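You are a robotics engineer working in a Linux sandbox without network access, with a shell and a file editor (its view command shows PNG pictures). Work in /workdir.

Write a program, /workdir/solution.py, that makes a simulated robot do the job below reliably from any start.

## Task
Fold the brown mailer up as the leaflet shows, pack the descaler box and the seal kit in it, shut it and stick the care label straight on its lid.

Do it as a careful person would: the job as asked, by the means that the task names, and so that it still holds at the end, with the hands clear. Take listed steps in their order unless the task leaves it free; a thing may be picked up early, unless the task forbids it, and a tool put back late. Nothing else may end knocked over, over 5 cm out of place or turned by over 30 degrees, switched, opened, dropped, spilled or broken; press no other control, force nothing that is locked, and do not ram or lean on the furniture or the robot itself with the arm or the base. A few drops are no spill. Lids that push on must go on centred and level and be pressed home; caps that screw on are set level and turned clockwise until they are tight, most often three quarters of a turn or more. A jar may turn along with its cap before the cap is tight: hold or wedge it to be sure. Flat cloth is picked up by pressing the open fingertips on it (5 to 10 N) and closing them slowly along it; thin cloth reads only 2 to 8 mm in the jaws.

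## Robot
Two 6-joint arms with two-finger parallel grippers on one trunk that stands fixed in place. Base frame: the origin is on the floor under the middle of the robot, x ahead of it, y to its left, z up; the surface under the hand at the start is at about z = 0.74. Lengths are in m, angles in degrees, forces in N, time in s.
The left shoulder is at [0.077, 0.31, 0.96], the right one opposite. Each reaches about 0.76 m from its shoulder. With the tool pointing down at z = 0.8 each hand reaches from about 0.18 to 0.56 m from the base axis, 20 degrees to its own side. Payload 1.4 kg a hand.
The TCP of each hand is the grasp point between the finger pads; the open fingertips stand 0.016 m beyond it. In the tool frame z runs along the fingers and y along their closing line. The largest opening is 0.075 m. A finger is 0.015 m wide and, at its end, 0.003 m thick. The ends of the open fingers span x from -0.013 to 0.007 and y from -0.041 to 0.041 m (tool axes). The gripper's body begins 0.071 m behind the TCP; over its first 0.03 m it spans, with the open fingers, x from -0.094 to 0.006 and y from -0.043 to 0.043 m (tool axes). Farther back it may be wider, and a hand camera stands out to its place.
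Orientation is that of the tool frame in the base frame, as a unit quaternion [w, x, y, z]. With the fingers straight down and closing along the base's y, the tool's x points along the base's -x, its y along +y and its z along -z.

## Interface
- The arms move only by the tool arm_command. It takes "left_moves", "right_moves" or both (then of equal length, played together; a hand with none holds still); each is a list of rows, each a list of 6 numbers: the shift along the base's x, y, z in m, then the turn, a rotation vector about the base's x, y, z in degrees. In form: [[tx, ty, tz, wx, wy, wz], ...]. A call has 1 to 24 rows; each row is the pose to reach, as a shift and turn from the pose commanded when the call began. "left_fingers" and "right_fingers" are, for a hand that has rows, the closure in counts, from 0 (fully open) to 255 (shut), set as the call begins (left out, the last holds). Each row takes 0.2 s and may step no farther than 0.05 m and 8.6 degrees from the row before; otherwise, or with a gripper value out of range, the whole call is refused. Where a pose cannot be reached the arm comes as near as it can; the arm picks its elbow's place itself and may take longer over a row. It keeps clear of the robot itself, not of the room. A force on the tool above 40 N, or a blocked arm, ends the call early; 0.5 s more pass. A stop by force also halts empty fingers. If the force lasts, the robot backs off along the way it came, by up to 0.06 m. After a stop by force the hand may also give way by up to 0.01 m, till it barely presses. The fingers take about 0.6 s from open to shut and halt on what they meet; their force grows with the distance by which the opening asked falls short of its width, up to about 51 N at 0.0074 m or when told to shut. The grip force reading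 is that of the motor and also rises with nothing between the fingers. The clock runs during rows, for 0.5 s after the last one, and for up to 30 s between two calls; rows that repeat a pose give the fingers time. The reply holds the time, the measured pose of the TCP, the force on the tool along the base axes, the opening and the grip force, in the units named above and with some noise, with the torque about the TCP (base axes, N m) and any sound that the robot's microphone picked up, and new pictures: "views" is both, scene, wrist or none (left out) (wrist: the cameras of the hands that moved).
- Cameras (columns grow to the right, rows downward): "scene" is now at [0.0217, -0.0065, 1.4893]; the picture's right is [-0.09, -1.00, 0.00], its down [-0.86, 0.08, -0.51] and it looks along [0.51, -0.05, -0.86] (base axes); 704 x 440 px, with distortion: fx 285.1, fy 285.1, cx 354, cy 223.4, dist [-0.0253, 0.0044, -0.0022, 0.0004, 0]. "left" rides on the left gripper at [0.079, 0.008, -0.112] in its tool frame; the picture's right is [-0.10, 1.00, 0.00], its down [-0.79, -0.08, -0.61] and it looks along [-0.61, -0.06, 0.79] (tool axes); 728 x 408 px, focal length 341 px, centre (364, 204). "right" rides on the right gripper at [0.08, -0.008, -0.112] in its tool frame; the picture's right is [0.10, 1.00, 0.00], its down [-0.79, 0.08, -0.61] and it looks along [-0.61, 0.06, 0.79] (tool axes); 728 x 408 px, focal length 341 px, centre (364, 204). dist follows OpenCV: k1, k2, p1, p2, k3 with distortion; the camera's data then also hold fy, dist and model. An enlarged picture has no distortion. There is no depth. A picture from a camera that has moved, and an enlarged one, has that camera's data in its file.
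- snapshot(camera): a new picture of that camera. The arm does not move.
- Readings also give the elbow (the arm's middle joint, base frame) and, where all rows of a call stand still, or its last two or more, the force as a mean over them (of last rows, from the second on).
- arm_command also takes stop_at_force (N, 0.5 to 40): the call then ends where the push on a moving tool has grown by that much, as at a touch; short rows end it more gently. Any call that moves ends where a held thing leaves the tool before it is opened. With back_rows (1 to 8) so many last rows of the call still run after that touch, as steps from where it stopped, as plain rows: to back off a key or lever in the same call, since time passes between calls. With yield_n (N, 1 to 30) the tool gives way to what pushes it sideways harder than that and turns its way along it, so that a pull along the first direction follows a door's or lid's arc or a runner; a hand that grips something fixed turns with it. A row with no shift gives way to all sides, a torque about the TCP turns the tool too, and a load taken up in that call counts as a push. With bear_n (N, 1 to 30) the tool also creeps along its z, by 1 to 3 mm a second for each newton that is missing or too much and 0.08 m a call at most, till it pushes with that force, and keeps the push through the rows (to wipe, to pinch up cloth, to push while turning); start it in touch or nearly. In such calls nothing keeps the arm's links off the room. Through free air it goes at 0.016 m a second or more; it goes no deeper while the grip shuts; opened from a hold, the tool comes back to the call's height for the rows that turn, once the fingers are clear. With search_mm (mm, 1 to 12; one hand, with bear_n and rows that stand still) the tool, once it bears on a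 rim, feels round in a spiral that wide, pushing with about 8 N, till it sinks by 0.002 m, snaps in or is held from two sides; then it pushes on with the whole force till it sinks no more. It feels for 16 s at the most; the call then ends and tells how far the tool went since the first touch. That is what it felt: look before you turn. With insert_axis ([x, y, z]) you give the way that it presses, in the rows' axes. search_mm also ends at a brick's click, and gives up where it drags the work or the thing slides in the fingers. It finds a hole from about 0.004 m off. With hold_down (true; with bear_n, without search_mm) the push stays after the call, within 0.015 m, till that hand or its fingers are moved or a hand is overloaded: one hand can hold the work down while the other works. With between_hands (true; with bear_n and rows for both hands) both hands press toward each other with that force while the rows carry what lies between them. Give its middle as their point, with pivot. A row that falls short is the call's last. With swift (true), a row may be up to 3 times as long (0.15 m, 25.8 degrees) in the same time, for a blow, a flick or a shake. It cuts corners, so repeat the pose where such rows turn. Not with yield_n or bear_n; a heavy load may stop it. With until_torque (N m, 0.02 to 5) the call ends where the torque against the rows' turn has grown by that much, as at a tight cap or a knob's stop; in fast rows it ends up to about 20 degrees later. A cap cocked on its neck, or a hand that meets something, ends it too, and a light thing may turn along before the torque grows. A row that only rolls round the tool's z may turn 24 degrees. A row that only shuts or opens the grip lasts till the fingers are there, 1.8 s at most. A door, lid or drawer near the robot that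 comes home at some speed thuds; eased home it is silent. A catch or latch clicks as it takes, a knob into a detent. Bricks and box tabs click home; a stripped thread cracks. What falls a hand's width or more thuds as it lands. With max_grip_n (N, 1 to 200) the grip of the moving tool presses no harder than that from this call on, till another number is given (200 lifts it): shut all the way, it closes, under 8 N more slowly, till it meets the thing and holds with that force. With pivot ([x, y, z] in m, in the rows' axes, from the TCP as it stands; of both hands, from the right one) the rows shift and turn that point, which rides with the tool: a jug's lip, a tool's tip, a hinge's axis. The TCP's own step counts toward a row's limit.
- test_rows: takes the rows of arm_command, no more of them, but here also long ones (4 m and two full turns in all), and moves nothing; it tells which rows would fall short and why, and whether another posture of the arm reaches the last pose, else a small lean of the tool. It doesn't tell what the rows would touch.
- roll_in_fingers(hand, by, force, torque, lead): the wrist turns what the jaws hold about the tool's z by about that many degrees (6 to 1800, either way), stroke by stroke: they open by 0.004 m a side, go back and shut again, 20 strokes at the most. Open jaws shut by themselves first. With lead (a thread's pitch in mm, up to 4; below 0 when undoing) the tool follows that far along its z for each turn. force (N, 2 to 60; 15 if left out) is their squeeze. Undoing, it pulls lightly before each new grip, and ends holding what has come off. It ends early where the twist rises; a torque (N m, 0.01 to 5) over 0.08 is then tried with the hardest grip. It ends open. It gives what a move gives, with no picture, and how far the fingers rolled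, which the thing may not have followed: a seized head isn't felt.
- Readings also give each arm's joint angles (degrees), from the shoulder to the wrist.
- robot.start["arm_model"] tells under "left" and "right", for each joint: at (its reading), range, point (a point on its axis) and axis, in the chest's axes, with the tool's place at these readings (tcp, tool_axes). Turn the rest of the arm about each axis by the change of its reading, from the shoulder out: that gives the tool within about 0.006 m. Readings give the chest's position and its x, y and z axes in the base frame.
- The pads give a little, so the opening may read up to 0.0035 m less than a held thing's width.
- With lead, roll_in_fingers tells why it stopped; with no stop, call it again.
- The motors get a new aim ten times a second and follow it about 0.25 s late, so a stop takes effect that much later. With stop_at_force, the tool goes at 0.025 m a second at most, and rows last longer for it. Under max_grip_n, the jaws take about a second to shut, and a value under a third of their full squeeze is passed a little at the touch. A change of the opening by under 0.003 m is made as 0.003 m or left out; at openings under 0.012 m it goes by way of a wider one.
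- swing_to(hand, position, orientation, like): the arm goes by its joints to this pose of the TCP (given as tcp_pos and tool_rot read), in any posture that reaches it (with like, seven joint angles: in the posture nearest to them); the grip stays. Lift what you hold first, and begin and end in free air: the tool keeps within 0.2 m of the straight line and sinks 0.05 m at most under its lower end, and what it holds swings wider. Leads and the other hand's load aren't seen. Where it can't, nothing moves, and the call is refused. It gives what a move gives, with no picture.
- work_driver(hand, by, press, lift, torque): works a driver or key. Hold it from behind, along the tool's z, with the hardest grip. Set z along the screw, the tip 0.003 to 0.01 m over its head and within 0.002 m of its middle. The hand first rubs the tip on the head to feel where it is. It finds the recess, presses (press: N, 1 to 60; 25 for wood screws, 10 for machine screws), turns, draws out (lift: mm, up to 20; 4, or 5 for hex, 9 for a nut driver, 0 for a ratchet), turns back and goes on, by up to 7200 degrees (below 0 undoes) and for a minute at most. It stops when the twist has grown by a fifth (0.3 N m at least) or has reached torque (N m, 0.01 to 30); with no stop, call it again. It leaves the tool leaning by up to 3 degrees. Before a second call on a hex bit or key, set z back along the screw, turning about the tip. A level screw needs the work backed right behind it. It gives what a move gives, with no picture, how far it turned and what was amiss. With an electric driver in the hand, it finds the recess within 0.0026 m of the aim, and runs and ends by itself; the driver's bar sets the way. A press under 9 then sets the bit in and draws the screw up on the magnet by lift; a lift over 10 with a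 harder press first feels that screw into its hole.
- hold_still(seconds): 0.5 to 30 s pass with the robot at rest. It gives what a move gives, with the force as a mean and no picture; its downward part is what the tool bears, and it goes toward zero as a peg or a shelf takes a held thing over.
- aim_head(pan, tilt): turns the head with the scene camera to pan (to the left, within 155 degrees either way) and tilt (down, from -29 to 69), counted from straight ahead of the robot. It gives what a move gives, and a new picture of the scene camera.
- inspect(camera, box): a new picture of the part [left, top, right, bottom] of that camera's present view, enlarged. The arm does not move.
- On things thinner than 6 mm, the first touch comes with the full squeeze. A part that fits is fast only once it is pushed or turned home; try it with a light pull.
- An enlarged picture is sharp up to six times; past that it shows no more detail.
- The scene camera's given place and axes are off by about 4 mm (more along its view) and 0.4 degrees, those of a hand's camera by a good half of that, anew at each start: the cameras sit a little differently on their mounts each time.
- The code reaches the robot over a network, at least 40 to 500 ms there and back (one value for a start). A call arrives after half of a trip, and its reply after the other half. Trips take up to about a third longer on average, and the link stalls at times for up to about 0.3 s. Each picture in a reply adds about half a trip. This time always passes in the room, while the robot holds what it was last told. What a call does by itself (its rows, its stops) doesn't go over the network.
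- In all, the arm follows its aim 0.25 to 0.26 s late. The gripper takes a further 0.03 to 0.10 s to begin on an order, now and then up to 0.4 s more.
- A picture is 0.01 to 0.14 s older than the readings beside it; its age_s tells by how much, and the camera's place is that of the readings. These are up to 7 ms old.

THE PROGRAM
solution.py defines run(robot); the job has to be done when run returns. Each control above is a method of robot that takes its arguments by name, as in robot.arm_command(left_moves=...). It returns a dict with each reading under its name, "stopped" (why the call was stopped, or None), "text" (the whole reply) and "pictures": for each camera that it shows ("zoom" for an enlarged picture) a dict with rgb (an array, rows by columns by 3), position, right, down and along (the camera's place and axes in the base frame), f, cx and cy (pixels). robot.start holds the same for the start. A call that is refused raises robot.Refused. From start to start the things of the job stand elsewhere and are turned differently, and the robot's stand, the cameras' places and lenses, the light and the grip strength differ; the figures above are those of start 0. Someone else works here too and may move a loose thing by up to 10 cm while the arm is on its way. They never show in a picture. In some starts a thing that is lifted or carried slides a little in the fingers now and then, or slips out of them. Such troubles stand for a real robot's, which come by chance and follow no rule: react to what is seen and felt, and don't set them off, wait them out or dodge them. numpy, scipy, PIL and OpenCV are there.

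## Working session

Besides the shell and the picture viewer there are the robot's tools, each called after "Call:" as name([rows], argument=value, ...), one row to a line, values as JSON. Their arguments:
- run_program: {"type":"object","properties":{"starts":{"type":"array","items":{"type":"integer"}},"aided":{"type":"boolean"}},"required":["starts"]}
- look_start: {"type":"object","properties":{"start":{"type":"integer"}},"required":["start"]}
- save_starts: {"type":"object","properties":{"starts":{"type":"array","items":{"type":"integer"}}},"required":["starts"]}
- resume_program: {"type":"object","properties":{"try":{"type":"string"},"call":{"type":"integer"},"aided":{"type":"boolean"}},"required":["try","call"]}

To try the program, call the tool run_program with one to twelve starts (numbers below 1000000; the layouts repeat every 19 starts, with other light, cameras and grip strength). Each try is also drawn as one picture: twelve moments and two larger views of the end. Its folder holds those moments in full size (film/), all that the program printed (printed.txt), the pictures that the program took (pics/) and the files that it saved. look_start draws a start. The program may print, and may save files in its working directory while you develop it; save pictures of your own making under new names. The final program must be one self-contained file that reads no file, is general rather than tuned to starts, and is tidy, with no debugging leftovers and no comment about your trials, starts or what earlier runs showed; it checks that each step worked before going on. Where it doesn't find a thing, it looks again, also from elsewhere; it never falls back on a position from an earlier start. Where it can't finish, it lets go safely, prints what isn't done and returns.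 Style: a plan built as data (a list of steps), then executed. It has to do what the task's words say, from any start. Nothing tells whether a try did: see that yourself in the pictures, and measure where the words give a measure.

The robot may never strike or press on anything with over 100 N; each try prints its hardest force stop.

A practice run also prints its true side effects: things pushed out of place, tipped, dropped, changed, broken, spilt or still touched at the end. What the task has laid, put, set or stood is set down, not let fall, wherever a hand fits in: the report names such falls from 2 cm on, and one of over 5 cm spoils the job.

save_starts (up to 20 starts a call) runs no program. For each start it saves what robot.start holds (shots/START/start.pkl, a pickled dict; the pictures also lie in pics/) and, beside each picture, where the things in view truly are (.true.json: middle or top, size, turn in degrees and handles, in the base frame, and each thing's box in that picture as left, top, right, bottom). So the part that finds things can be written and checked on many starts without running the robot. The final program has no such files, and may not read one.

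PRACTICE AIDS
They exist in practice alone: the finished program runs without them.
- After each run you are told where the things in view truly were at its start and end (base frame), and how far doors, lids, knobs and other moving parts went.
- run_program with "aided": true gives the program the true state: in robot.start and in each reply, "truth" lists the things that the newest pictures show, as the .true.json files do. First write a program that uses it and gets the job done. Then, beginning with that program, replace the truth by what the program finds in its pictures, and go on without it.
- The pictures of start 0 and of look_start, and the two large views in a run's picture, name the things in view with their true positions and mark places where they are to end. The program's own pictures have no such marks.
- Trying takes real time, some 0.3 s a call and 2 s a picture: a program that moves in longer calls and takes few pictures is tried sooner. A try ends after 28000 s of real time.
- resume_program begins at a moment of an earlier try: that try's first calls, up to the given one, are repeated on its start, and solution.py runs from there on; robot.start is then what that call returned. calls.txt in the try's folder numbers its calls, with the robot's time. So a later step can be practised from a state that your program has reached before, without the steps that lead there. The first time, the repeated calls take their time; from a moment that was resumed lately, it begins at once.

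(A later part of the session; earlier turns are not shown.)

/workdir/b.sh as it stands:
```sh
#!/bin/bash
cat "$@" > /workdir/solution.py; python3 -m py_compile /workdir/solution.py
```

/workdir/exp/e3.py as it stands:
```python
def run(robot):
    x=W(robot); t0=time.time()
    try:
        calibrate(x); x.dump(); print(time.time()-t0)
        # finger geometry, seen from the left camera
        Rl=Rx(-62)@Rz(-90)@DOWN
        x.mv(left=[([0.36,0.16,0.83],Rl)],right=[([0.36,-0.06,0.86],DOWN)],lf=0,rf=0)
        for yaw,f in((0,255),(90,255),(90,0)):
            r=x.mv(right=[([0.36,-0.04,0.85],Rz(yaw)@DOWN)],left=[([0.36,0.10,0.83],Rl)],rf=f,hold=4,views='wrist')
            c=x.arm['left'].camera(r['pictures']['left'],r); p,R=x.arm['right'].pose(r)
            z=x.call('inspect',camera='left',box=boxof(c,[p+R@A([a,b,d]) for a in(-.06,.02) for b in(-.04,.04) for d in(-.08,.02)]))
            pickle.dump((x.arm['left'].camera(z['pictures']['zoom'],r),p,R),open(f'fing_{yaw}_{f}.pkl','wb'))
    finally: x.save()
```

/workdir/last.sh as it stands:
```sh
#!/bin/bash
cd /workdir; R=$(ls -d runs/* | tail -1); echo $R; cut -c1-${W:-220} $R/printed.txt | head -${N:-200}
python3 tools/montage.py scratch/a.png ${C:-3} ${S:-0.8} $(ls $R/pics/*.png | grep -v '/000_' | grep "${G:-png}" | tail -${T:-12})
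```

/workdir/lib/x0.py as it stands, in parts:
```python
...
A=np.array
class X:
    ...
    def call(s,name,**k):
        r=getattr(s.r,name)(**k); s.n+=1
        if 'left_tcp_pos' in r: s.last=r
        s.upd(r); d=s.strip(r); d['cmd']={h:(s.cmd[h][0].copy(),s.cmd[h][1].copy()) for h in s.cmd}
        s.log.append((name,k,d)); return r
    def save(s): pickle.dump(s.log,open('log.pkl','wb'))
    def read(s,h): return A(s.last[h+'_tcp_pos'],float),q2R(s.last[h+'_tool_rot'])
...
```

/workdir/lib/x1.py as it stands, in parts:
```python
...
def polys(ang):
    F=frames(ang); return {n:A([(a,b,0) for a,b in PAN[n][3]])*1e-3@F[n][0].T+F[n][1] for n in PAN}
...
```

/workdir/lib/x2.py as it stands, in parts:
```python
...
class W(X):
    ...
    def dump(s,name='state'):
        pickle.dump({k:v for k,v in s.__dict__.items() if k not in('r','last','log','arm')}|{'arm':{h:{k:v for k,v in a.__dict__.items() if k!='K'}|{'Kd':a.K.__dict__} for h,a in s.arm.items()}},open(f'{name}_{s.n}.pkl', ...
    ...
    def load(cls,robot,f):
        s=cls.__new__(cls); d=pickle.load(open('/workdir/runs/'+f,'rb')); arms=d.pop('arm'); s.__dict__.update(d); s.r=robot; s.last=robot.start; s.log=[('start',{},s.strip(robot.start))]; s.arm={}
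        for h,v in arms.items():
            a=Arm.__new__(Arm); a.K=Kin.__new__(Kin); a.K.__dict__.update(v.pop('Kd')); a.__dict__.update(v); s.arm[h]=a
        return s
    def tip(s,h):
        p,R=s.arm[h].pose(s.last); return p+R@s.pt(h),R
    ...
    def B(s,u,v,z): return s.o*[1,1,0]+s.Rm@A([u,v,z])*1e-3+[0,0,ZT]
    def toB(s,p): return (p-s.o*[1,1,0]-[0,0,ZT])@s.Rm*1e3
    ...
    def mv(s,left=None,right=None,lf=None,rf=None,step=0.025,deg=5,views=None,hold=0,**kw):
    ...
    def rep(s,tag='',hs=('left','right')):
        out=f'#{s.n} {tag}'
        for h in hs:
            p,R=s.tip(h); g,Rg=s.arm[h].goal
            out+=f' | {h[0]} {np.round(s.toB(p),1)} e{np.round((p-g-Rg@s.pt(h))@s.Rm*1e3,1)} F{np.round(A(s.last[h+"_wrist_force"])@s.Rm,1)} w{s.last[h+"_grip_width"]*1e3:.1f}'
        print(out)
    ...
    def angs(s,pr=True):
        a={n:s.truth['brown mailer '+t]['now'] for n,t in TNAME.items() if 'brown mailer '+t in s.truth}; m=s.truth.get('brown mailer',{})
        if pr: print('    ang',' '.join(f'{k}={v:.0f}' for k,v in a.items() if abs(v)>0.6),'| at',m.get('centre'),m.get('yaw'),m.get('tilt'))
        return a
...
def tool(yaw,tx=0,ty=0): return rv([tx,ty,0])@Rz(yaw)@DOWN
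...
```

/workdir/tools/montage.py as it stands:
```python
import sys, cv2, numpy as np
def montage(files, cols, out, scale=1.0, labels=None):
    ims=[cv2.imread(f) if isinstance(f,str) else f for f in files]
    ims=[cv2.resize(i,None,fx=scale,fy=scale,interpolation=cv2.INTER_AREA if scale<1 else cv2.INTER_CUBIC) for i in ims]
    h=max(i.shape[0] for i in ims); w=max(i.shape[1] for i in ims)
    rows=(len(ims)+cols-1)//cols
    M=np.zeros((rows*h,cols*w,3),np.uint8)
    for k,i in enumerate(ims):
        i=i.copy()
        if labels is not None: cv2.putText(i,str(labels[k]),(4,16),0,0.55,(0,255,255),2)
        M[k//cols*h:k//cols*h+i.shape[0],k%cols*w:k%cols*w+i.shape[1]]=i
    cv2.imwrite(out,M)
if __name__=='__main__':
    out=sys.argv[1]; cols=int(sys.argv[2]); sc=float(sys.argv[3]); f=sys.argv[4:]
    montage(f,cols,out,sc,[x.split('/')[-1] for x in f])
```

Call:
resume_program(try="005_start14", call=19, aided=true)

```text
start 14: the program ran to its end; ended at 93 s after 28 calls; force stops 0; side effects: none; picture: runs/016_start14/film.png
truly, at the start (base frame, m): brown mailer middle [0.319, -0.082, 0.741], turned -91.0 degrees; descaler box middle [0.352, 0.183, 0.757], turned -109.0 degrees; brown mailer inside top [0.323, -0.082, 0.742], turned -91.0 degrees; seal kit middle [0.433, 0.159, 0.757], turned -104.0 degrees; care label middle [0.389, -0.513, 0.815], turned -55.0 degrees; brown mailer right inner wall middle [0.316, -0.253, 0.741], turned to -0.0 degrees (shut 90.0, open 0.0); brown mailer right wall top middle [0.316, -0.223, 0.741], turned to -0.0 degrees (shut 90.0, open 0.0); brown mailer right outer wall middle [0.317, -0.192, 0.741], turned to -0.0 degrees (shut 90.0, open 0.0); brown mailer right front ear middle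 [0.244, -0.178, 0.741], turned to -0.0 degrees (shut 90.0, open 0.0); brown mailer right back ear middle [0.39, -0.181, 0.741], turned to 0.0 degrees (shut 90.0, open 0.0); trim ring middle [0.481, 0.39, 0.758], turned -90.0 degrees; trim ring middle [0.481, 0.32, 0.758], turned -90.0 degrees; brown mailer right lid wing middle [0.467, -0.178, 0.741], turned to 0.0 degrees (shut 90.0, open 0.0); brown mailer front wall middle [0.245, -0.08, 0.741], turned to 0.0 degrees (shut 90.0, open 0.0); brown mailer back wall middle [0.394, -0.083, 0.741], turned to -0.0 degrees (shut 90.0, open 0.0); panel dial middle [0.529, 0.39, 0.756], turned -90.0 degrees
truly, at the end (base frame, m): brown mailer middle [0.32, -0.083, 0.741], turned -91.0 degrees; descaler box middle [0.352, 0.183, 0.757], turned -109.0 degrees; brown mailer inside top [0.324, -0.084, 0.742], turned -91.0 degrees; seal kit middle [0.433, 0.159, 0.757], turned -104.0 degrees; care label middle [0.389, -0.513, 0.815], turned -55.0 degrees; brown mailer back wall middle [0.395, -0.085, 0.741], turned to -0.0 degrees (shut 90.0, open 0.0); brown mailer front wall middle [0.245, -0.082, 0.741], turned to 0.0 degrees (shut 90.0, open 0.0); brown mailer left outer wall middle [0.321, 0.027, 0.741], turned to 0.0 degrees (shut 90.0, open 0.0); brown mailer right outer wall middle [0.318, -0.193, 0.741], turned to 0.0 degrees (shut 90.0, open 0.0); brown mailer left back ear middle [0.394, 0.014, 0.741], turned to 0.0 degrees (shut 90.0, open 0.0); brown mailer right back ear middle [0.392, -0.183, 0.741], turned to 0.1 degrees (shut 90.0, open 0.0); brown mailer left front ear middle [0.248, 0.016, 0.741], turned to 0.0 degrees (shut 90.0, open 0.0); brown mailer right front ear middle [0.245, -0.181, 0.741],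 turned to 0.0 degrees (shut 90.0, open 0.0); brown mailer left wall top middle [0.322, 0.058, 0.741], turned to 0.0 degrees (shut 90.0, open 0.0); brown mailer lid middle [0.469, -0.086, 0.741], turned to 0.0 degrees (shut 90.0, open 0.0); brown mailer right wall top middle [0.318, -0.225, 0.741], turned to 0.0 degrees (shut 90.0, open 0.0)
truly, parts that move: brown mailer right inner wall turns from 90 (shut) to 0 (open) degrees: -0 at the start, -0 to -0 on the way, -0 at the end; brown mailer right wall top turns from 90 (shut) to 0 (open) degrees: -0 at the start, -0 to -0 on the way, 0 at the end; brown mailer right outer wall turns from 90 (shut) to 0 (open) degrees: -0 at the start, -0 to -0 on the way, 0 at the end; brown mailer right front ear turns from 90 (shut) to 0 (open) degrees: -0 at the start, -0 to -0 on the way, 0 at the end; brown mailer right back ear turns from 90 (shut) to 0 (open) degrees: 0 at the start, 0 to 0.1 on the way, 0.1 at the end; brown mailer right lid wing turns from 90 (shut) to 0 (open) degrees: 0 at the start, 0 to 0 on the way, 0 at the end; brown mailer front wall turns from 90 (shut) to 0 (open) degrees: 0 at the start, 0 to 0 on the way, 0 at the end; brown mailer back wall turns from 90 (shut) to 0 (open) degrees: -0 at the start, -0 to -0 on the way, -0 at the end
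1.0 0
#23  | r [ 2.4 39.2  2.8] e[  2.4 -10.8   0.3] F[ 0.9 -2.7  2.5] w0.0
    ang  | at [0.329, -0.083, 0.741] -91.0 0
#24  | r [ 2.3 53.5  2.8] e[  2.3 -11.5   0.3] F[ 1.1 -2.2  2.4] w0.0
    ang  | at [0.337, -0.084, 0.741] -91.0 0
#25  | r [-0.2 51.8  3. ] e[-0.2  1.8  0.5] F[-2.2  3.1  1.3] w0.0
    ang  | at [0.337, -0.084, 0.741] -91.0 0
#26  | r [-2.  39.3  3.1] e[-2.   4.3  0.6] F[-1.   2.6  0.1] w0.0
    ang  | at [0.332, -0.083, 0.741] -91.0 0
#27  | r [-2.2 25.3  3. ] e[-2.2  5.3  0.5] F[-1.4  2.9  0.9] w0.0
    ang  | at [0.325, -0.082, 0.741] -91.0 0
#28  | r [-2.5  9.8  3. ] e[-2.5  4.8  0.5] F[-1.   2.6  1. ] w0.0
    ang  | at [0.318, -0.082, 0.741] -91.0 0
#30 4 0 | r [-0.5 19.6  2. ] e[-0.5 -0.4 -0.5] F[ 2.5 -3.2  5.9] w0.0
    ang  | at [0.318, -0.082, 0.741] -91.0 0
#31  | r [ 1.1 22.6  2.6] e[  1.1 -12.4   0.1] F[-0.9 -1.8  3. ] w0.0
    ang  | at [0.319, -0.083, 0.741] -91.0 0
#32  | r [ 4.1 32.9  2.6] e[  4.1 -17.1   0.1] F[ 1.4 -5.4  3. ] w0.0
    ang  | at [0.327, -0.085, 0.741] -91.0 0
#33  | r [ 5.3 45.5  2.3] e[  5.3 -19.5  -0.2] F[ 2.9 -7.5  6.4] w0.0
    ang  | at [0.337, -0.086, 0.741] -91.0 0
#34  | r [ 2.6 44.1  2.6] e[ 2.6 -5.9  0.1] F[-0.5  1.2  3.4] w0.0
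    ang  | at [0.337, -0.086, 0.741] -91.0 0
#35  | r [ 1.4 42.5  2.9] e[1.4 7.5 0.4] F[-3.6  5.6  2.2] w0.0
    ang  | at [0.336, -0.085, 0.741] -91.0 0
#36  | r [-1.1 30.4  2.9] e[-1.1 10.4  0.4] F[-0.4  2.9  1.7] w0.0
    ang  | at [0.332, -0.084, 0.741] -91.0 0
#37  | r [-1.3 15.9  2.9] e[-1.3 10.9  0.4] F[-1.1  2.   2.1] w0.0
    ang  | at [0.325, -0.084, 0.741] -91.0 0
#39 4 2 | r [ 0.9 19.3  2.2] e[ 0.9 -0.7 -0.3] F[ 0.2 -2.4  4.4] w0.0
    ang  | at [0.325, -0.084, 0.741] -91.0 0
#40  | r [ 3.2 29.9  2.5] e[ 3.2 -5.1  0. ] F[-1.8 -1.3  2.1] w0.0
    ang  | at [0.331, -0.085, 0.741] -91.0 0
#41  | r [ 3.9 44.8  2.7] e[ 3.9 -5.2  0.2] F[-1.9 -1.6  3.1] w0.0
    ang  | at [0.341, -0.086, 0.741] -91.0 0
#42  | r [ 3.8 59.8  2.3] e[ 3.8 -5.2 -0.2] F[ 1.8 -3.2  3.3] w0.0
    ang  | at [0.351, -0.087, 0.741] -91.0 0
#43  | r [ 0.1 49.1  2.6] e[ 0.1 -0.9  0.1] F[-2.3  6.3  2.7] w0.0
    ang  | at [0.347, -0.086, 0.741] -91.0 0
#44  | r [-1.7 35.6  3. ] e[-1.7  0.6  0.5] F[-3.1  6.1  2.2] w0.0
    ang  | at [0.339, -0.085, 0.741] -91.0 0
#45  | r [-1.7 22.7  2.7] e[-1.7  2.7  0.2] F[1.4 1.5 3.8] w0.0
    ang  | at [0.331, -0.084, 0.741] -91.0 0
#46  | r [-1.6  6.6  3.1] e[-1.6  1.6  0.6] F[0.  3.9 4.3] w0.0
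    ang  | at [0.32, -0.083, 0.741] -91.0 0
25.817110538482666
```

```bash
cd /workdir
cat > exp/e8.py <<'EOF'
def run(robot):
    x=W.load(robot,'005_start14/state_19.pkl'); B=x.B; t0=time.time()
    c=lambda a:np.cos(np.radians(a)); s=lambda a:np.sin(np.radians(a))
    try:
        RL=tool(0,-35); RR=tool(0,0)
        x.mv(left=[(B(-70,0,80),RL),(B(-70,0,10),RL),(B(-70,0,2),RL),(B(-70,0,2),RL,(0,0,-10))],right=[(B(208,22,80),RR),(B(208,22,20),RR)],lf=255,rf=255,views='wrist'); x.rep()
        x.call('snapshot',camera='right')
        def pr(tag):
            a=x.angs(0); print('   ',tag,x.last['t'],x.toB(x.tip('right')[0]).round(1),(A(x.last['right_wrist_force'])@x.Rm).round(1),[a.get(k) for k in('outR','topR','inR')],(polys(a)['inR'][1]*1e3).round(1)); return a
        e=202.5
        x.mv(right=[(B(e+8,22,15),RR),(B(e+4,22,4),RR),(B(e+3,22,0),RR,(0,0,-1))],step=.005,hold=1)
        x.mv(right=[(B(e,22,0),RR,(-4,0,-1)),(B(e,22,0),RR,(-4,0,-1)),(B(e,22,0),RR,(-4,0,0)),(B(e,22,7),RR,(-4,0,0))],step=.001,hold=1); pr('lift')
        x.mv(right=[(B(e+5,22,7),RR)]); pr('free')
        for t in(.5,1,2,5): x.call('hold_still',seconds=t); pr('wait')
        x.mv(right=[(B(e+5,22,0),RR,(0,0,-1))],step=.005); pr('down')
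        x.mv(right=[(B(e,22,0),RR,(-3,0,-1)),(B(e,22,0),RR,(-3,0,0)),(B(e-1,22,16),RR,(-3,0,0))],step=.002); pr('lift')
        x.mv(right=[(B(e+5,22,16),RR)]); pr('free')
        for t in(.5,2,5): x.call('hold_still',seconds=t); pr('wait')
        RR=tool(0,30)
        x.mv(right=[(B(e+10,22,16),RR),(B(e+5,22,3),RR),(B(e-8,22,3),RR)],step=.005); pr('under')
        for th in(10,20,30,45,60): x.mv(right=[(B(80.6+108*c(th),22,108*s(th)-4),RR)],step=.008); pr(th)
        x.mv(right=[(B(215,22,60),RR)],step=.02); pr('free')
        x.call('hold_still',seconds=5); a=pr('wait')
        for tg,hold in[(90,0),(90,10),(110,0),(130,0)]:
            now=a['outR']; x.mv(right=[(B(215,22,25),RR),(B(90+40*c(now),0,40*s(now)-5),RR)]); pr('at')
            for th in np.arange(tg,now,-20)[::-1]:
                RR=tool(0,30-max(0,th-90)*.5); x.mv(right=[(B(80.6+40*c(th)+4*s(th),0,40*s(th)-4*c(th)),RR)],step=.008); pr(th)
            if hold: x.call('hold_still',seconds=hold); pr('held')
            RR=tool(0,30); x.mv(right=[(B(100,0,40),RR),(B(130,0,25),RR),(B(215,0,25),RR)],step=.02); pr('free')
            for t in(2,10): x.call('hold_still',seconds=t); a=pr('wait')
        print(time.time()-t0)
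    finally: x.save()
EOF
./b.sh lib/x[012].py exp/e8.py
```

```text
(no output)
```

Call:
resume_program(try="005_start14", call=19, aided=true)

```text
start 14: the program ran to its end; ended at 212 s after 64 calls; force stops 0; side effects: cs box is still touched; picture: runs/017_start14/film.png
truly, at the start (base frame, m): brown mailer middle [0.319, -0.082, 0.741], turned -91.0 degrees; descaler box middle [0.352, 0.183, 0.757], turned -109.0 degrees; brown mailer inside top [0.323, -0.082, 0.742], turned -91.0 degrees; seal kit middle [0.433, 0.159, 0.757], turned -104.0 degrees; care label middle [0.389, -0.513, 0.815], turned -55.0 degrees; brown mailer right inner wall middle [0.316, -0.253, 0.741], turned to -0.0 degrees (shut 90.0, open 0.0); brown mailer right wall top middle [0.316, -0.223, 0.741], turned to -0.0 degrees (shut 90.0, open 0.0); brown mailer right outer wall middle [0.317, -0.192, 0.741], turned to -0.0 degrees (shut 90.0, open 0.0); brown mailer right front ear middle [0.244, -0.178, 0.741], turned to -0.0 degrees (shut 90.0, open 0.0); brown mailer right back ear middle [0.39, -0.181, 0.741], turned to 0.0 degrees (shut 90.0, open 0.0); trim ring middle [0.481, 0.39, 0.758], turned -90.0 degrees; trim ring middle [0.481, 0.32, 0.758], turned -90.0 degrees; brown mailer right lid wing middle [0.467, -0.178, 0.741], turned to 0.0 degrees (shut 90.0, open 0.0); brown mailer front wall middle [0.245, -0.08, 0.741], turned to 0.0 degrees (shut 90.0, open 0.0); brown mailer back wall middle [0.394, -0.083, 0.741], turned to -0.0 degrees (shut 90.0, open 0.0); panel dial middle [0.529, 0.39, 0.756], turned -90.0 degrees
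truly, at the end (base frame, m): brown mailer middle [0.319, -0.081, 0.741], turned -91.0 degrees; descaler box middle [0.352, 0.183, 0.757], turned -109.0 degrees; brown mailer inside top [0.323, -0.081, 0.742], turned -91.0 degrees; seal kit middle [0.433, 0.159, 0.757], turned -104.0 degrees; care label middle [0.389, -0.513, 0.815], turned -55.0 degrees; brown mailer left outer wall middle [0.322, 0.029, 0.741], turned to 0.0 degrees (shut 90.0, open 0.0); brown mailer right inner wall middle [0.315, -0.253, 0.742], turned to 0.8 degrees (shut 90.0, open 0.0); brown mailer left wall top middle [0.323, 0.06, 0.741], turned to -0.0 degrees (shut 90.0, open 0.0); brown mailer left back ear middle [0.395, 0.015, 0.741], turned to 0.1 degrees (shut 90.0, open 0.0); brown mailer left front ear middle [0.248, 0.019, 0.741], turned to 0.0 degrees (shut 90.0, open 0.0); brown mailer right wall top middle [0.316, -0.223, 0.741], turned to 0.9 degrees (shut 90.0, open 0.0); brown mailer left inner wall middle [0.323, 0.09, 0.741], turned to -0.0 degrees (shut 90.0, open 0.0); brown mailer back wall middle [0.394, -0.083, 0.741], turned to 0.0 degrees (shut 90.0, open 0.0); brown mailer front wall middle [0.245, -0.08, 0.741], turned to 0.0 degrees (shut 90.0, open 0.0); brown mailer right outer wall middle [0.316, -0.191, 0.741], turned to -0.0 degrees (shut 90.0, open 0.0); brown mailer left lid wing middle [0.471, 0.009, 0.741], turned to 0.0 degrees (shut 90.0, open 0.0)
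truly, parts that move: brown mailer right inner wall turns from 90 (shut) to 0 (open) degrees: -0 at the start, -0 to 4.3 on the way, 0.8 at the end; brown mailer right wall top turns from 90 (shut) to 0 (open) degrees: -0 at the start, -0.8 to 4.6 on the way, 0.9 at the end; brown mailer right outer wall turns from 90 (shut) to 0 (open) degrees: -0 at the start, -0 to 4.9 on the way, -0 at the end; brown mailer right front ear turns from 90 (shut) to 0 (open) degrees: -0 at the start, -0 to -0 on the way, -0 at the end; brown mailer right back ear turns from 90 (shut) to 0 (open) degrees: 0 at the start, 0 to 0 on the way, -0 at the end; brown mailer right lid wing turns from 90 (shut) to 0 (open) degrees: 0 at the start, 0 to 0 on the way, 0 at the end; brown mailer front wall turns from 90 (shut) to 0 (open) degrees: 0 at the start, 0 to 0 on the way, 0 at the end; brown mailer back wall turns from 90 (shut) to 0 (open) degrees: -0 at the start, -0 to -0 on the way, 0 at the end
[-0.0, 0.8, 0.6] [199.6 -41.    1.4]
    50.0 135.1 [111.    0.3  26.4] [ 0.4  0.  -1.8] [-0.0, 0.8, 0.6] [199.6 -41.    1.4]
    70.0 136.1 [100.2   0.7  35.4] [ 0.2  1.4 -1. ] [-0.0, 0.8, 0.6] [199.6 -41.    1.4]
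    90.0 137.2 [85.5  0.8 39.3] [ 0.2  2.5 -2.2] [-0.0, 0.8, 0.6] [199.6 -41.    1.4]
    held 147.8 [85.4  1.2 39.4] [-0.2 -0.2 -1.2] [-0.0, 0.8, 0.6] [199.6 -41.    1.4]
    free 150.0 [215.   -1.3  25.2] [-1.4 -3.6  1.1] [-0.0, 0.8, 0.6] [199.6 -41.    1.4]
    wait 152.6 [214.9  -1.4  25.1] [-0.6 -1.3  1.3] [-0.0, 0.8, 0.6] [199.6 -41.    1.4]
    wait 163.2 [215.1  -1.1  25.1] [-0.9 -0.8  1.4] [-0.0, 0.8, 0.6] [199.6 -41.    1.4]
    at 164.9 [146.    6.4   3.5] [11.2  2.4 12.9] [-0.0, -0.7, 0.8] [199.6 -41.    0. ]
    10.0 165.9 [122.5  -3.    5.6] [1.  0.1 0.5] [0.1, 1.3, 0.7] [199.6 -41.    2.3]
    30.0 166.9 [118.8  -1.8  15.2] [ 0.3  2.1 -2.8] [0.1, 1.3, 0.7] [199.6 -41.    2.3]
    50.0 168.0 [110.7  -1.   28.1] [-0.4 -0.4 -3.5] [0.1, 1.2, 0.7] [199.6 -41.    2.2]
    70.0 169.0 [99.9  0.2 35.2] [ 0.3  0.3 -1.9] [0.1, 1.2, 0.7] [199.6 -41.    2.2]
    90.0 170.0 [84.1  2.3 40.7] [-0.1  0.6 -0.5] [0.1, 1.2, 0.7] [199.6 -41.    2.2]
    110.0 171.1 [70.6 -0.1 39.6] [ 1.2 -0.1 -1. ] [0.1, 1.2, 0.7] [199.6 -41.    2.2]
    free 173.5 [217.1  -1.6  25.2] [-3.6 -4.5  1.4] [0.1, 1.2, 0.7] [199.6 -41.    2.2]
    wait 176.1 [217.   -1.3  25.2] [-0.8 -1.1  0.1] [0.1, 1.2, 0.7] [199.6 -41.    2.2]
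    wait 186.7 [217.1  -1.1  25.2] [0.3 0.5 0.2] [0.1, 1.2, 0.7] [199.6 -41.    2.2]
    at 188.4 [143.3   8.3   3.7] [8.  3.9 9.3] [-0.0, -0.7, 0.8] [199.6 -41.    0. ]
    10.0 189.4 [125.2   2.6   5.9] [0.8 1.8 0.6] [-0.0, 1.0, 0.8] [199.6 -41.    1.8]
    30.0 190.5 [119.7  -0.4  16.2] [ 2.4  0.6 -3.4] [-0.0, 1.0, 0.8] [199.6 -41.    1.8]
    50.0 191.5 [111.4  -0.7  27.4] [ 0.3 -0.5 -1.6] [-0.0, 1.0, 0.8] [199.6 -41.    1.8]
    70.0 192.5 [99.3 -0.6 34.9] [ 0.9  0.7 -0.8] [-0.0, 1.0, 0.8] [199.6 -41.    1.8]
    90.0 193.6 [85.3  0.9 39.4] [ 0.8  0.3 -1.3] [-0.0, 1.0, 0.8] [199.6 -41.    1.8]
    110.0 194.6 [71.6  0.6 40.7] [ 1.2 -4.1  0.2] [-0.0, 1.0, 0.8] [199.6 -41.    1.8]
    130.0 195.7 [58.5 -1.1 32.7] [ 2.2 -2.5 -0.9] [-0.0, 1.0, 0.8] [199.6 -41.    1.8]
    free 198.5 [216.8  -1.8  24.6] [-2.  -0.3  0.7] [-0.0, 1.0, 0.8] [199.6 -41.    1.8]
    wait 201.1 [216.7  -1.6  24.7] [-0.4 -0.2  0.7] [-0.0, 1.0, 0.8] [199.6 -41.    1.8]
    wait 211.8 [216.9  -1.5  24.6] [-1.1 -0.6  0.8] [-0.0, 0.9, 0.8] [199.6 -41.    1.7]
76.36355328559875
```

```bash
cd /workdir; N=26 ./last.sh
```

```text
runs/017_start14
#21  | l [-71.2  -0.9   0.2] e[-1.2 -0.9 -1.8] F[-1.  -1.1 12.2] w0.0 | r [206.3  20.5  19.1] e[-1.7 -1.5 -0.9] F[-0.7 -0.6  0.3] w0.0
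    lift 64.3 [199.8  20.2   6.8] [ 2.6 -0.5 -0.5] [0.9, 1.6, 1.6] [199.4 -41.    5.1]
    free 65.3 [208.   20.8   7. ] [-0.3 -3.7  1.2] [0.8, 1.3, 1.3] [199.5 -41.    4.3]
    wait 66.4 [207.3  21.2   7. ] [-0.3  0.6 -0.9] [0.8, 1.3, 1.3] [199.5 -41.    4.3]
    wait 68.0 [207.3  21.3   7. ] [ 0.3  0.1 -1. ] [0.8, 1.3, 1.3] [199.5 -41.    4.3]
    wait 70.6 [207.3  21.4   7.1] [ 0.7 -0.1 -0.8] [0.8, 1.2, 1.3] [199.5 -41.    4.2]
    wait 76.2 [207.3  21.5   7.2] [ 0.6 -0.3 -0.7] [0.8, 1.2, 1.3] [199.5 -41.    4.2]
    down 77.3 [207.7  23.    0.8] [-0.8  0.2  3.6] [0.8, 1.2, 1.3] [199.5 -41.    4.2]
    lift 80.6 [199.4  21.9  17. ] [ 1.7  3.5 -2.8] [4.9, 4.6, 4.3] [197.7 -41.   19.1]
    free 81.7 [208.   22.7  17.2] [-0.7  0.6  0.6] [-0.0, 0.7, 0.8] [199.6 -41.    1.5]
    wait 82.8 [207.6  22.5  17.1] [-0.6 -0.4 -1. ] [-0.0, 0.7, 0.8] [199.6 -41.    1.5]
    wait 85.4 [207.6  22.5  17.1] [-0.6 -1.   0.2] [-0.0, 0.7, 0.8] [199.6 -41.    1.5]
    wait 91.0 [207.7  22.6  17.2] [-0.8 -0.  -0.2] [-0.0, 0.7, 0.8] [199.6 -41.    1.5]
    under 94.1 [200.1  22.6   2.7] [4.1 1.2 0.7] [-0.0, 0.7, 0.8] [199.6 -41.    1.5]
    10 95.1 [187.1  20.1  14.2] [-0.4  0.6 -0.8] [-0.0, 0.5, 0.6] [199.6 -41.    1.1]
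    20 96.3 [182.3  20.2  32.4] [-0.1  1.2 -0.8] [-0.0, 0.5, 0.6] [199.6 -41.    1.1]
    30 97.5 [174.4  21.1  50.2] [-0.   0.2 -1.9] [-0.0, 0.5, 0.6] [199.6 -41.    1.1]
    45 99.0 [157.8  21.1  71.7] [ 0.6  2.2 -2.3] [-0.0, 0.5, 0.6] [199.6 -41.    1.1]
    60 100.4 [136.1  21.8  88.4] [-1.1 -0.3 -1.1] [-0.0, 0.5, 0.6] [199.6 -41.    1.1]
    free 102.1 [215.4  20.9  58.7] [-0.5 -1.4  0. ] [-0.0, 0.5, 0.6] [199.6 -41.    1.1]
    wait 107.7 [215.3  21.1  58.8] [-0.2 -0.8 -0.3] [-0.0, 0.5, 0.6] [199.6 -41.    1.1]
    at 109.5 [150.    6.4   3.2] [12.9  2.5 13.2] [-0.0, -0.7, 0.8] [199.6 -41.    0. ]
    10.0 110.6 [123.   -7.6   5.1] [ 0.1 -1.9 -0.3] [0.0, -0.1, 0.6] [199.6 -41.    0.5]
    30.0 111.6 [119.2  -2.1  15.1] [ 0.7  0.7 -2.2] [0.0, -0.1, 0.6] [199.6 -41.    0.5]
    50.0 112.6 [110.2  -1.1  27.2] [ 0.1 -0.5 -2.3] [0.0, -0.1, 0.6] [199.6 -41.    0.5]
    70.0 113.7 [98.2 -0.7 35.4] [ 0.4  1.4 -4. ] [0.0, -0.1, 0.6] [199.6 -41.    0.5]
```

```bash
cd /workdir
cat > exp/e8.py <<'EOF'
def run(robot):
    x=W.load(robot,'005_start14/state_19.pkl'); B=x.B; t0=time.time()
    c=lambda a:np.cos(np.radians(a)); s=lambda a:np.sin(np.radians(a))
    try:
        RL=tool(0,-35); RR=tool(0,0)
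        x.mv(left=[(B(-70,0,80),RL),(B(-70,0,10),RL),(B(-70,0,2),RL),(B(-70,0,2),RL,(0,0,-10))],right=[(B(208,22,80),RR),(B(208,22,20),RR)],lf=255,rf=255,views='wrist'); x.rep()
        x.call('snapshot',camera='right')
        def pr(tag):
            a=x.angs(0); print('   ',tag,x.last['t'],x.toB(x.tip('right')[0]).round(0),(A(x.last['right_wrist_force'])@x.Rm).round(1),[a.get(k) for k in('outR','topR','inR')],(polys(a)['inR'][1]*1e3).round(0)[::2],x.truth['brown mailer']['tilt']); return a
        e=202.5
        x.mv(right=[(B(e+8,22,15),RR),(B(e+4,22,4),RR),(B(e+3,22,0),RR,(0,0,-1))],step=.005,hold=1)
        x.mv(right=[(B(e,22,0),RR,(-4,0,-1)),(B(e,22,0),RR,(-4,0,-1)),(B(e,22,0),RR,(-4,0,0)),(B(e,22,7),RR,(-4,0,0))],step=.001,hold=1); pr('lift')
        x.mv(right=[(B(e+5,22,7),RR),(B(e+5,22,1),RR)],step=.005); pr('down')
        x.mv(right=[(B(e,22,1),RR,(-3,0,0)),(B(e-1,22,16),RR,(-2,0,0))],step=.002); pr('lift')
        for th in(15,25,35,45):
            RR=tool(0,min(30,th)); x.mv(right=[(B(80.6+(120-th/4)*c(th),22,(120-th/4)*s(th)-5),RR,(-max(0,(30-th)/10),0,0))],step=.006); a=pr(th)
        if a['outR']<15: return
        x.mv(right=[(B(130,10,50),RR)],step=.008); pr('in')
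        x.mv(right=[(B(110,0,35),RR)],step=.008); pr('in')
        x.mv(right=[(B(130,0,25),RR),(B(200,0,25),RR)],step=.008); pr('free')
        x.call('hold_still',seconds=5); a=pr('wait')
        for tg,hold in[(70,0),(90,0),(90,10),(110,0),(130,0)]:
            now=a['outR']
            if now<10: break
            x.mv(right=[(B(200,0,max(6,40*s(now)-8)),RR),(B(90+40*c(now),0,max(6,40*s(now)-8)),RR)],step=.01)
            for th in np.arange(tg,now,-20)[::-1]:
                RR=tool(0,30-max(0,th-90)*.5); x.mv(right=[(B(80.6+40*c(th)+4*s(th),0,40*s(th)-4*c(th)),RR)],step=.008); pr(th)
            if hold: x.call('hold_still',seconds=hold); pr('held')
            RR=tool(0,30); x.mv(right=[(B(90,0,40),RR),(B(115,0,25),RR),(B(125,0,8),RR),(B(200,0,8),RR)],step=.008); pr('free')
            for t in(10,): x.call('hold_still',seconds=t); a=pr('wait')
        print(time.time()-t0)
    finally: x.save()
EOF
./b.sh lib/x[012].py exp/e8.py
```

```text
(no output)
```

Call:
resume_program(try="005_start14", call=19, aided=true)

```text
start 14: the program ran to its end; ended at 74 s after 11 calls; force stops 0; side effects: cs box is still touched; picture: runs/018_start14/film.png
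truly, at the start (base frame, m): brown mailer middle [0.319, -0.082, 0.741], turned -91.0 degrees; descaler box middle [0.352, 0.183, 0.757], turned -109.0 degrees; brown mailer inside top [0.323, -0.082, 0.742], turned -91.0 degrees; seal kit middle [0.433, 0.159, 0.757], turned -104.0 degrees; care label middle [0.389, -0.513, 0.815], turned -55.0 degrees; brown mailer right inner wall middle [0.316, -0.253, 0.741], turned to -0.0 degrees (shut 90.0, open 0.0); brown mailer right wall top middle [0.316, -0.223, 0.741], turned to -0.0 degrees (shut 90.0, open 0.0); brown mailer right outer wall middle [0.317, -0.192, 0.741], turned to -0.0 degrees (shut 90.0, open 0.0); brown mailer right front ear middle [0.244, -0.178, 0.741], turned to -0.0 degrees (shut 90.0, open 0.0); brown mailer right back ear middle [0.39, -0.181, 0.741], turned to 0.0 degrees (shut 90.0, open 0.0); trim ring middle [0.481, 0.39, 0.758], turned -90.0 degrees; trim ring middle [0.481, 0.32, 0.758], turned -90.0 degrees; brown mailer right lid wing middle [0.467, -0.178, 0.741], turned to 0.0 degrees (shut 90.0, open 0.0); brown mailer front wall middle [0.245, -0.08, 0.741], turned to 0.0 degrees (shut 90.0, open 0.0); brown mailer back wall middle [0.394, -0.083, 0.741], turned to -0.0 degrees (shut 90.0, open 0.0); panel dial middle [0.529, 0.39, 0.756], turned -90.0 degrees
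truly, at the end (base frame, m): brown mailer middle [0.319, -0.082, 0.741], turned -91.0 degrees; descaler box middle [0.352, 0.183, 0.757], turned -109.0 degrees; brown mailer inside top [0.323, -0.082, 0.742], turned -91.0 degrees; seal kit middle [0.433, 0.159, 0.757], turned -104.0 degrees; care label middle [0.389, -0.513, 0.815], turned -55.0 degrees; brown mailer left outer wall middle [0.321, 0.028, 0.741], turned to 0.0 degrees (shut 90.0, open 0.0); brown mailer left wall top middle [0.322, 0.06, 0.741], turned to -0.0 degrees (shut 90.0, open 0.0); brown mailer left back ear middle [0.394, 0.015, 0.741], turned to 0.0 degrees (shut 90.0, open 0.0); brown mailer left front ear middle [0.248, 0.018, 0.741], turned to 0.0 degrees (shut 90.0, open 0.0); brown mailer right inner wall middle [0.316, -0.254, 0.741], turned to 0.3 degrees (shut 90.0, open 0.0); brown mailer right wall top middle [0.317, -0.223, 0.741], turned to 0.2 degrees (shut 90.0, open 0.0); brown mailer left inner wall middle [0.323, 0.09, 0.741], turned to -0.0 degrees (shut 90.0, open 0.0); brown mailer right outer wall middle [0.317, -0.192, 0.741], turned to 0.0 degrees (shut 90.0, open 0.0); brown mailer back wall middle [0.394, -0.083, 0.741], turned to 0.0 degrees (shut 90.0, open 0.0); brown mailer front wall middle [0.245, -0.08, 0.741], turned to 0.0 degrees (shut 90.0, open 0.0); brown mailer right back ear middle [0.391, -0.181, 0.741], turned to -0.0 degrees (shut 90.0, open 0.0)
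truly, parts that move: brown mailer right inner wall turns from 90 (shut) to 0 (open) degrees: -0 at the start, -0 to 2.7 on the way, 0.3 at the end; brown mailer right wall top turns from 90 (shut) to 0 (open) degrees: -0 at the start, -0 to 2.8 on the way, 0.2 at the end; brown mailer right outer wall turns from 90 (shut) to 0 (open) degrees: -0 at the start, -0 to 3.8 on the way, 0 at the end; brown mailer right front ear turns from 90 (shut) to 0 (open) degrees: -0 at the start, -0 to -0 on the way, -0 at the end; brown mailer right back ear turns from 90 (shut) to 0 (open) degrees: 0 at the start, 0 to 0 on the way, -0 at the end; brown mailer right lid wing turns from 90 (shut) to 0 (open) degrees: 0 at the start, 0 to 0 on the way, 0 at the end; brown mailer front wall turns from 90 (shut) to 0 (open) degrees: 0 at the start, 0 to 0 on the way, 0 at the end; brown mailer back wall turns from 90 (shut) to 0 (open) degrees: -0 at the start, -0 to -0 on the way, 0 at the end
#21  | l [-71.2  -0.9   0.2] e[-1.2 -0.9 -1.8] F[-1.  -1.1 12.2] w0.0 | r [206.3  20.5  19.1] e[-1.7 -1.5 -0.9] F[-0.7 -0.6  0.3] w0.0
    lift 64.3 [200.  20.   7.] [ 2.9 -0.4 -0.5] [0.7, 1.8, 1.8] [199.   5.] 0
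    down 65.7 [207.  22.   1.] [ 0.4 -3.3  5.6] [0.7, 1.2, 1.3] [200.   4.] 0
    lift 68.6 [200.  21.  16.] [ 0.3  1.6 -1.5] [3.8, 2.8, 2.7] [199.  13.] 0
    15 69.9 [187.  20.  26.] [-1.7 -3.7  1.2] [0.0, 0.2, 0.3] [200.   1.] 0
    25 71.3 [182.  20.  43.] [ 0.2 -1.1 -0.5] [0.0, 0.2, 0.3] [200.   1.] 0
    35 72.8 [173.  22.  59.] [-1.3 -4.3  0.4] [0.0, 0.2, 0.3] [200.   1.] 0
    45 74.2 [158.  22.  72.] [-0.2 -0.1 -1.4] [0.0, 0.2, 0.3] [200.   1.] 0
```

```bash
cd /workdir; python3 - <<'EOF'
s=open('/workdir/exp/e8.py').read()
a=s.index("        x.mv(right=[(B(e,22,1),RR,(-3,0,0))"); b=s.index("        if a['outR']<15")
s=s[:a]+"""        RR=tool(0,20); x.mv(right=[(B(e+4,22,1.5),RR),(B(e-2,22,1.5),RR,(-4,0,0))],step=.002); pr('in')
        RR=tool(0,35); x.mv(right=[(B(e-4,22,10),RR,(-4,0,0))],step=.002); pr('lift')
        for th in(10,15,20,25,35,45):
            x.mv(right=[(B(80.6+(116-th/2)*c(th),22,(116-th/2)*s(th)-5),RR,(-max(0,(45-th)/10),0,0))],step=.004); a=pr(th)
"""+s[b:]
open('/workdir/exp/e8.py','w').write(s)
EOF
./b.sh lib/x[012].py exp/e8.py
```

```text
(no output)
```

Call:
resume_program(try="005_start14", call=19, aided=true)

```text
start 14: the program ran to its end; ended at 208 s after 52 calls; force stops 0; side effects: cs box is still touched; picture: runs/019_start14/film.png
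truly, at the start (base frame, m): brown mailer middle [0.319, -0.082, 0.741], turned -91.0 degrees; descaler box middle [0.352, 0.183, 0.757], turned -109.0 degrees; brown mailer inside top [0.323, -0.082, 0.742], turned -91.0 degrees; seal kit middle [0.433, 0.159, 0.757], turned -104.0 degrees; care label middle [0.389, -0.513, 0.815], turned -55.0 degrees; brown mailer right inner wall middle [0.316, -0.253, 0.741], turned to -0.0 degrees (shut 90.0, open 0.0); brown mailer right wall top middle [0.316, -0.223, 0.741], turned to -0.0 degrees (shut 90.0, open 0.0); brown mailer right outer wall middle [0.317, -0.192, 0.741], turned to -0.0 degrees (shut 90.0, open 0.0); brown mailer right front ear middle [0.244, -0.178, 0.741], turned to -0.0 degrees (shut 90.0, open 0.0); brown mailer right back ear middle [0.39, -0.181, 0.741], turned to 0.0 degrees (shut 90.0, open 0.0); trim ring middle [0.481, 0.39, 0.758], turned -90.0 degrees; trim ring middle [0.481, 0.32, 0.758], turned -90.0 degrees; brown mailer right lid wing middle [0.467, -0.178, 0.741], turned to 0.0 degrees (shut 90.0, open 0.0); brown mailer front wall middle [0.245, -0.08, 0.741], turned to 0.0 degrees (shut 90.0, open 0.0); brown mailer back wall middle [0.394, -0.083, 0.741], turned to -0.0 degrees (shut 90.0, open 0.0); panel dial middle [0.529, 0.39, 0.756], turned -90.0 degrees
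truly, at the end (base frame, m): brown mailer middle [0.32, -0.082, 0.741], turned -91.0 degrees; descaler box middle [0.352, 0.183, 0.757], turned -109.0 degrees; brown mailer inside top [0.324, -0.082, 0.742], turned -91.0 degrees; seal kit middle [0.433, 0.159, 0.757], turned -104.0 degrees; care label middle [0.389, -0.513, 0.815], turned -55.0 degrees; brown mailer left outer wall middle [0.322, 0.028, 0.741], turned to 0.2 degrees (shut 90.0, open 0.0); brown mailer left wall top middle [0.322, 0.059, 0.741], turned to -0.0 degrees (shut 90.0, open 0.0); brown mailer left back ear middle [0.395, 0.015, 0.741], turned to 0.2 degrees (shut 90.0, open 0.0); brown mailer left front ear middle [0.248, 0.017, 0.741], turned to 0.2 degrees (shut 90.0, open 0.0); brown mailer right wall top middle [0.318, -0.205, 0.784], turned to 7.3 degrees (shut 90.0, open 0.0); brown mailer right inner wall middle [0.318, -0.217, 0.812], turned to 16.0 degrees (shut 90.0, open 0.0); brown mailer left inner wall middle [0.323, 0.09, 0.741], turned to -0.0 degrees (shut 90.0, open 0.0); brown mailer right outer wall middle [0.319, -0.183, 0.762], turned to 45.3 degrees (shut 90.0, open 0.0); brown mailer back wall middle [0.395, -0.083, 0.741], turned to 0.0 degrees (shut 90.0, open 0.0); brown mailer front wall middle [0.245, -0.081, 0.741], turned to 0.0 degrees (shut 90.0, open 0.0); brown mailer right front ear middle [0.245, -0.179, 0.741], turned to 0.0 degrees (shut 90.0, open 0.0)
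truly, parts that move: brown mailer right inner wall turns from 90 (shut) to 0 (open) degrees: -0 at the start, -0 to 35.5 on the way, 16 at the end; brown mailer right wall top turns from 90 (shut) to 0 (open) degrees: -0 at the start, -0 to 20.6 on the way, 7.3 at the end; brown mailer right outer wall turns from 90 (shut) to 0 (open) degrees: -0 at the start, -0 to 123.8 on the way, 45.3 at the end; brown mailer right front ear turns from 90 (shut) to 0 (open) degrees: -0 at the start, -0 to -0 on the way, 0 at the end; brown mailer right back ear turns from 90 (shut) to 0 (open) degrees: 0 at the start, 0 to 0 on the way, 0 at the end; brown mailer right lid wing turns from 90 (shut) to 0 (open) degrees: 0 at the start, 0 to 0 on the way, 0 at the end; brown mailer front wall turns from 90 (shut) to 0 (open) degrees: 0 at the start, 0 to 0 on the way, 0 at the end; brown mailer back wall turns from 90 (shut) to 0 (open) degrees: -0 at the start, -0 to -0 on the way, 0 at the end
103.] 0
    free 83.4 [201.  -0.  24.] [-1.1 -1.1  1.3] [21.0, 7.4, 16.0] [179.  62.] 0
    wait 89.0 [201.   0.  24.] [-1.7  0.1 -0.3] [21.0, 7.4, 16.0] [179.  62.] 0
    30.0 92.8 [122.  -1.  16.] [ 2.1  1.8 -2.3] [37.6, 16.4, 28.7] [137.  95.] 0
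    50.0 93.9 [112.  -1.  27.] [ 1.2  0.4 -1.8] [51.2, 11.1, 20.2] [127. 105.] 0
    70.0 94.9 [100.  -0.  34.] [ 0.5  1.4 -1.7] [64.0, 7.8, 16.2] [110. 113.] 0
    free 99.4 [200.  -1.   8.] [-1.7 -2.2 -0.2] [30.7, 7.5, 16.2] [167.  78.] 0
    wait 110.0 [200.  -1.   8.] [ 0.  -0.4  0.3] [30.6, 7.5, 16.2] [167.  78.] 0
    50.0 113.7 [110.  -1.  28.] [ 0.6 -0.9 -1.6] [53.5, 9.6, 18.6] [125. 106.] 0
    70.0 114.7 [98. -2. 35.] [ 0.5 -1.6 -0.7] [66.3, 7.6, 16.3] [105. 114.] 0
    90.0 115.8 [87. -0. 39.] [ 1.1  1.1 -2.3] [81.9, 7.3, 16.0] [ 74. 116.] 0
    free 120.1 [200.  -2.   8.] [-1.5 -2.2  0.1] [34.5, 7.4, 16.2] [162.  84.] 0
    wait 130.7 [200.  -1.   8.] [ 0.4 -1.6  0.1] [34.5, 7.4, 16.1] [162.  84.] 0
    50.0 134.5 [109.  -1.  28.] [ 0.7  1.5 -1.6] [54.0, 9.4, 18.2] [125. 107.] 0
    70.0 135.6 [98. -1. 36.] [ 0.7 -0.8 -1.8] [66.8, 7.4, 16.0] [105. 114.] 0
    90.0 136.6 [87. -0. 39.] [ 1.6 -1.6  0.1] [81.9, 7.3, 15.9] [ 74. 116.] 0
    held 147.2 [87.  0. 39.] [ 0.2 -0.6 -1.1] [82.7, 7.3, 15.9] [ 73. 116.] 0
    free 151.5 [201.  -1.   7.] [-1.8 -1.9  0.5] [36.2, 7.2, 15.9] [160.  86.] 0
    wait 162.1 [201.  -1.   7.] [-0.7 -0.2  0.6] [36.2, 7.2, 15.9] [160.  86.] 0
    50.0 165.8 [109.  -2.  28.] [-0.7  0.9 -0.9] [54.2, 9.1, 18.4] [125. 107.] 0
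    70.0 166.9 [98. -1. 36.] [ 1.2  1.1 -1. ] [67.2, 7.4, 16.1] [104. 114.] 0
    90.0 167.9 [87. -1. 39.] [ 1.5 -0.9 -0.7] [82.7, 7.3, 16.0] [ 73. 116.] 0
    110.0 168.9 [74. -1. 38.] [ 2.4 -5.  -0.4] [102.8, 7.3, 16.0] [ 33. 107.] 0
    free 173.6 [201.   0.   8.] [-0.8 -1.   0.2] [37.3, 7.3, 16.0] [158.  87.] 0
    wait 184.3 [201.   1.   8.] [-0.2 -0.8  0.9] [37.3, 7.3, 16.0] [158.  87.] 0
    50.0 187.9 [110.  -2.  28.] [-0.   1.3 -1. ] [53.8, 9.2, 18.7] [125. 107.] 0
    70.0 189.0 [98. -2. 37.] [ 1.4 -2.1  1. ] [66.6, 7.5, 16.1] [105. 114.] 0
    90.0 190.0 [87. -1. 39.] [ 1.7  0.4 -1.8] [83.0, 7.4, 16.0] [ 72. 116.] 0
    110.0 191.2 [74. -1. 38.] [ 2.6 -0.1 -3.2] [102.6, 7.4, 16.0] [ 33. 107.] 0
    130.0 192.4 [62. -2. 32.] [ 3.3 -3.4  0.7] [123.8, 7.3, 16.0] [-2. 82.] 0
    free 197.5 [200.  -1.   8.] [-0.7 -1.4  0.5] [45.3, 7.3, 16.0] [145.  97.] 0
    wait 208.1 [200.  -1.   8.] [-0.7 -1.5  0.6] [45.3, 7.3, 16.0] [145.  97.] 0
92.7452621459961
```

```bash
cd /workdir; N=26 ./last.sh
```

```text
runs/019_start14
#21  | l [-71.2  -0.9   0.2] e[-1.2 -0.9 -1.8] F[-1.  -1.1 12.2] w0.0 | r [206.3  20.5  19.1] e[-1.7 -1.5 -0.9] F[-0.7 -0.6  0.3] w0.0
    lift 64.3 [200.  20.   7.] [ 2.6 -0.4 -0.6] [0.7, 1.7, 1.6] [199.   5.] 0
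    down 65.7 [207.  23.   1.] [0.4 0.6 4.8] [0.8, 1.2, 1.3] [199.   4.] 0
    in 67.8 [199.  21.   3.] [ 4.1 -3.3  1.7] [0.3, 1.2, 1.3] [200.   3.] 0
    lift 69.4 [198.  22.  11.] [ 2.2 -0.9  0.9] [1.6, 4.0, 3.9] [199.  11.] 0
    10 70.6 [196.  23.  13.] [7.8 0.5 0.1] [-0.0, 6.6, 7.1] [198.  14.] 0
    15 71.9 [194.  23.  21.] [6.7 0.5 0.1] [-0.0, 10.0, 10.9] [196.  21.] 0
    20 73.1 [190.  23.  30.] [5.5 1.5 0.1] [-0.0, 14.1, 17.1] [191.  30.] 0
    25 74.4 [174.  21.  39.] [ 2.5  0.9 -0.4] [5.0, 16.7, 28.5] [179.  50.] 0
    35 76.0 [161.  21.  53.] [1.  1.7 0.7] [12.3, 18.4, 32.6] [167.  65.] 0
    45 77.7 [149.  22.  60.] [ 2.7  0.8 -2.8] [19.2, 20.6, 35.5] [153.  76.] 0
    in 78.9 [134.  13.  49.] [ 2.5  1.1 -0.8] [36.2, 13.2, 22.9] [148.  91.] 0
    in 80.4 [114.   2.  34.] [1.2 0.2 2.5] [50.1, 9.0, 16.4] [134. 103.] 0
    free 83.4 [201.  -0.  24.] [-1.1 -1.1  1.3] [21.0, 7.4, 16.0] [179.  62.] 0
    wait 89.0 [201.   0.  24.] [-1.7  0.1 -0.3] [21.0, 7.4, 16.0] [179.  62.] 0
    30.0 92.8 [122.  -1.  16.] [ 2.1  1.8 -2.3] [37.6, 16.4, 28.7] [137.  95.] 0
    50.0 93.9 [112.  -1.  27.] [ 1.2  0.4 -1.8] [51.2, 11.1, 20.2] [127. 105.] 0
    70.0 94.9 [100.  -0.  34.] [ 0.5  1.4 -1.7] [64.0, 7.8, 16.2] [110. 113.] 0
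    free 99.4 [200.  -1.   8.] [-1.7 -2.2 -0.2] [30.7, 7.5, 16.2] [167.  78.] 0
    wait 110.0 [200.  -1.   8.] [ 0.  -0.4  0.3] [30.6, 7.5, 16.2] [167.  78.] 0
    50.0 113.7 [110.  -1.  28.] [ 0.6 -0.9 -1.6] [53.5, 9.6, 18.6] [125. 106.] 0
    70.0 114.7 [98. -2. 35.] [ 0.5 -1.6 -0.7] [66.3, 7.6, 16.3] [105. 114.] 0
    90.0 115.8 [87. -0. 39.] [ 1.1  1.1 -2.3] [81.9, 7.3, 16.0] [ 74. 116.] 0
    free 120.1 [200.  -2.   8.] [-1.5 -2.2  0.1] [34.5, 7.4, 16.2] [162.  84.] 0
    wait 130.7 [200.  -1.   8.] [ 0.4 -1.6  0.1] [34.5, 7.4, 16.1] [162.  84.] 0
    50.0 134.5 [109.  -1.  28.] [ 0.7  1.5 -1.6] [54.0, 9.4, 18.2] [125. 107.] 0
```

```bash
cd /workdir
python3 - <<'EOF'
s=open('/workdir/exp/e8.py').read()
a=s.index("        for tg,hold in"); b=s.index("        print(time.time()")
s=s[:a]+"""        x.dump()
        def wp(th): return (B(80.6+40*c(th)+4*s(th),0,40*s(th)-4*c(th)),tool(0,30-max(0,th-90)*.3))
        for tg,hold in[(100,0),(100,30),(130,0),(155,0),(180,0),(180,10),(180,30),(180,0),(180,0)]:
            now=a['outR']
            if now<10: break
            x.mv(right=[(B(200,0,max(6,40*s(now)-12)),RR),(B(95+40*c(now),0,max(6,40*s(now)-12)),RR)],step=.02)
            x.mv(right=[wp(th) for th in np.arange(tg,now,-10)[::-1]],step=.01,hold=1); pr(tg)
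            if hold: x.call('hold_still',seconds=hold); pr('held')
            x.mv(right=[wp(th) for th in np.arange(tg,now-15,-10)]+[(B(200,0,15),RR)],step=.01); pr('free')
            x.call('hold_still',seconds=10); a=pr('wait')
"""+s[b:]
open('/workdir/exp/e8.py','w').write(s)
EOF
./b.sh lib/x[012].py exp/e8.py
```

```text
(no output)
```

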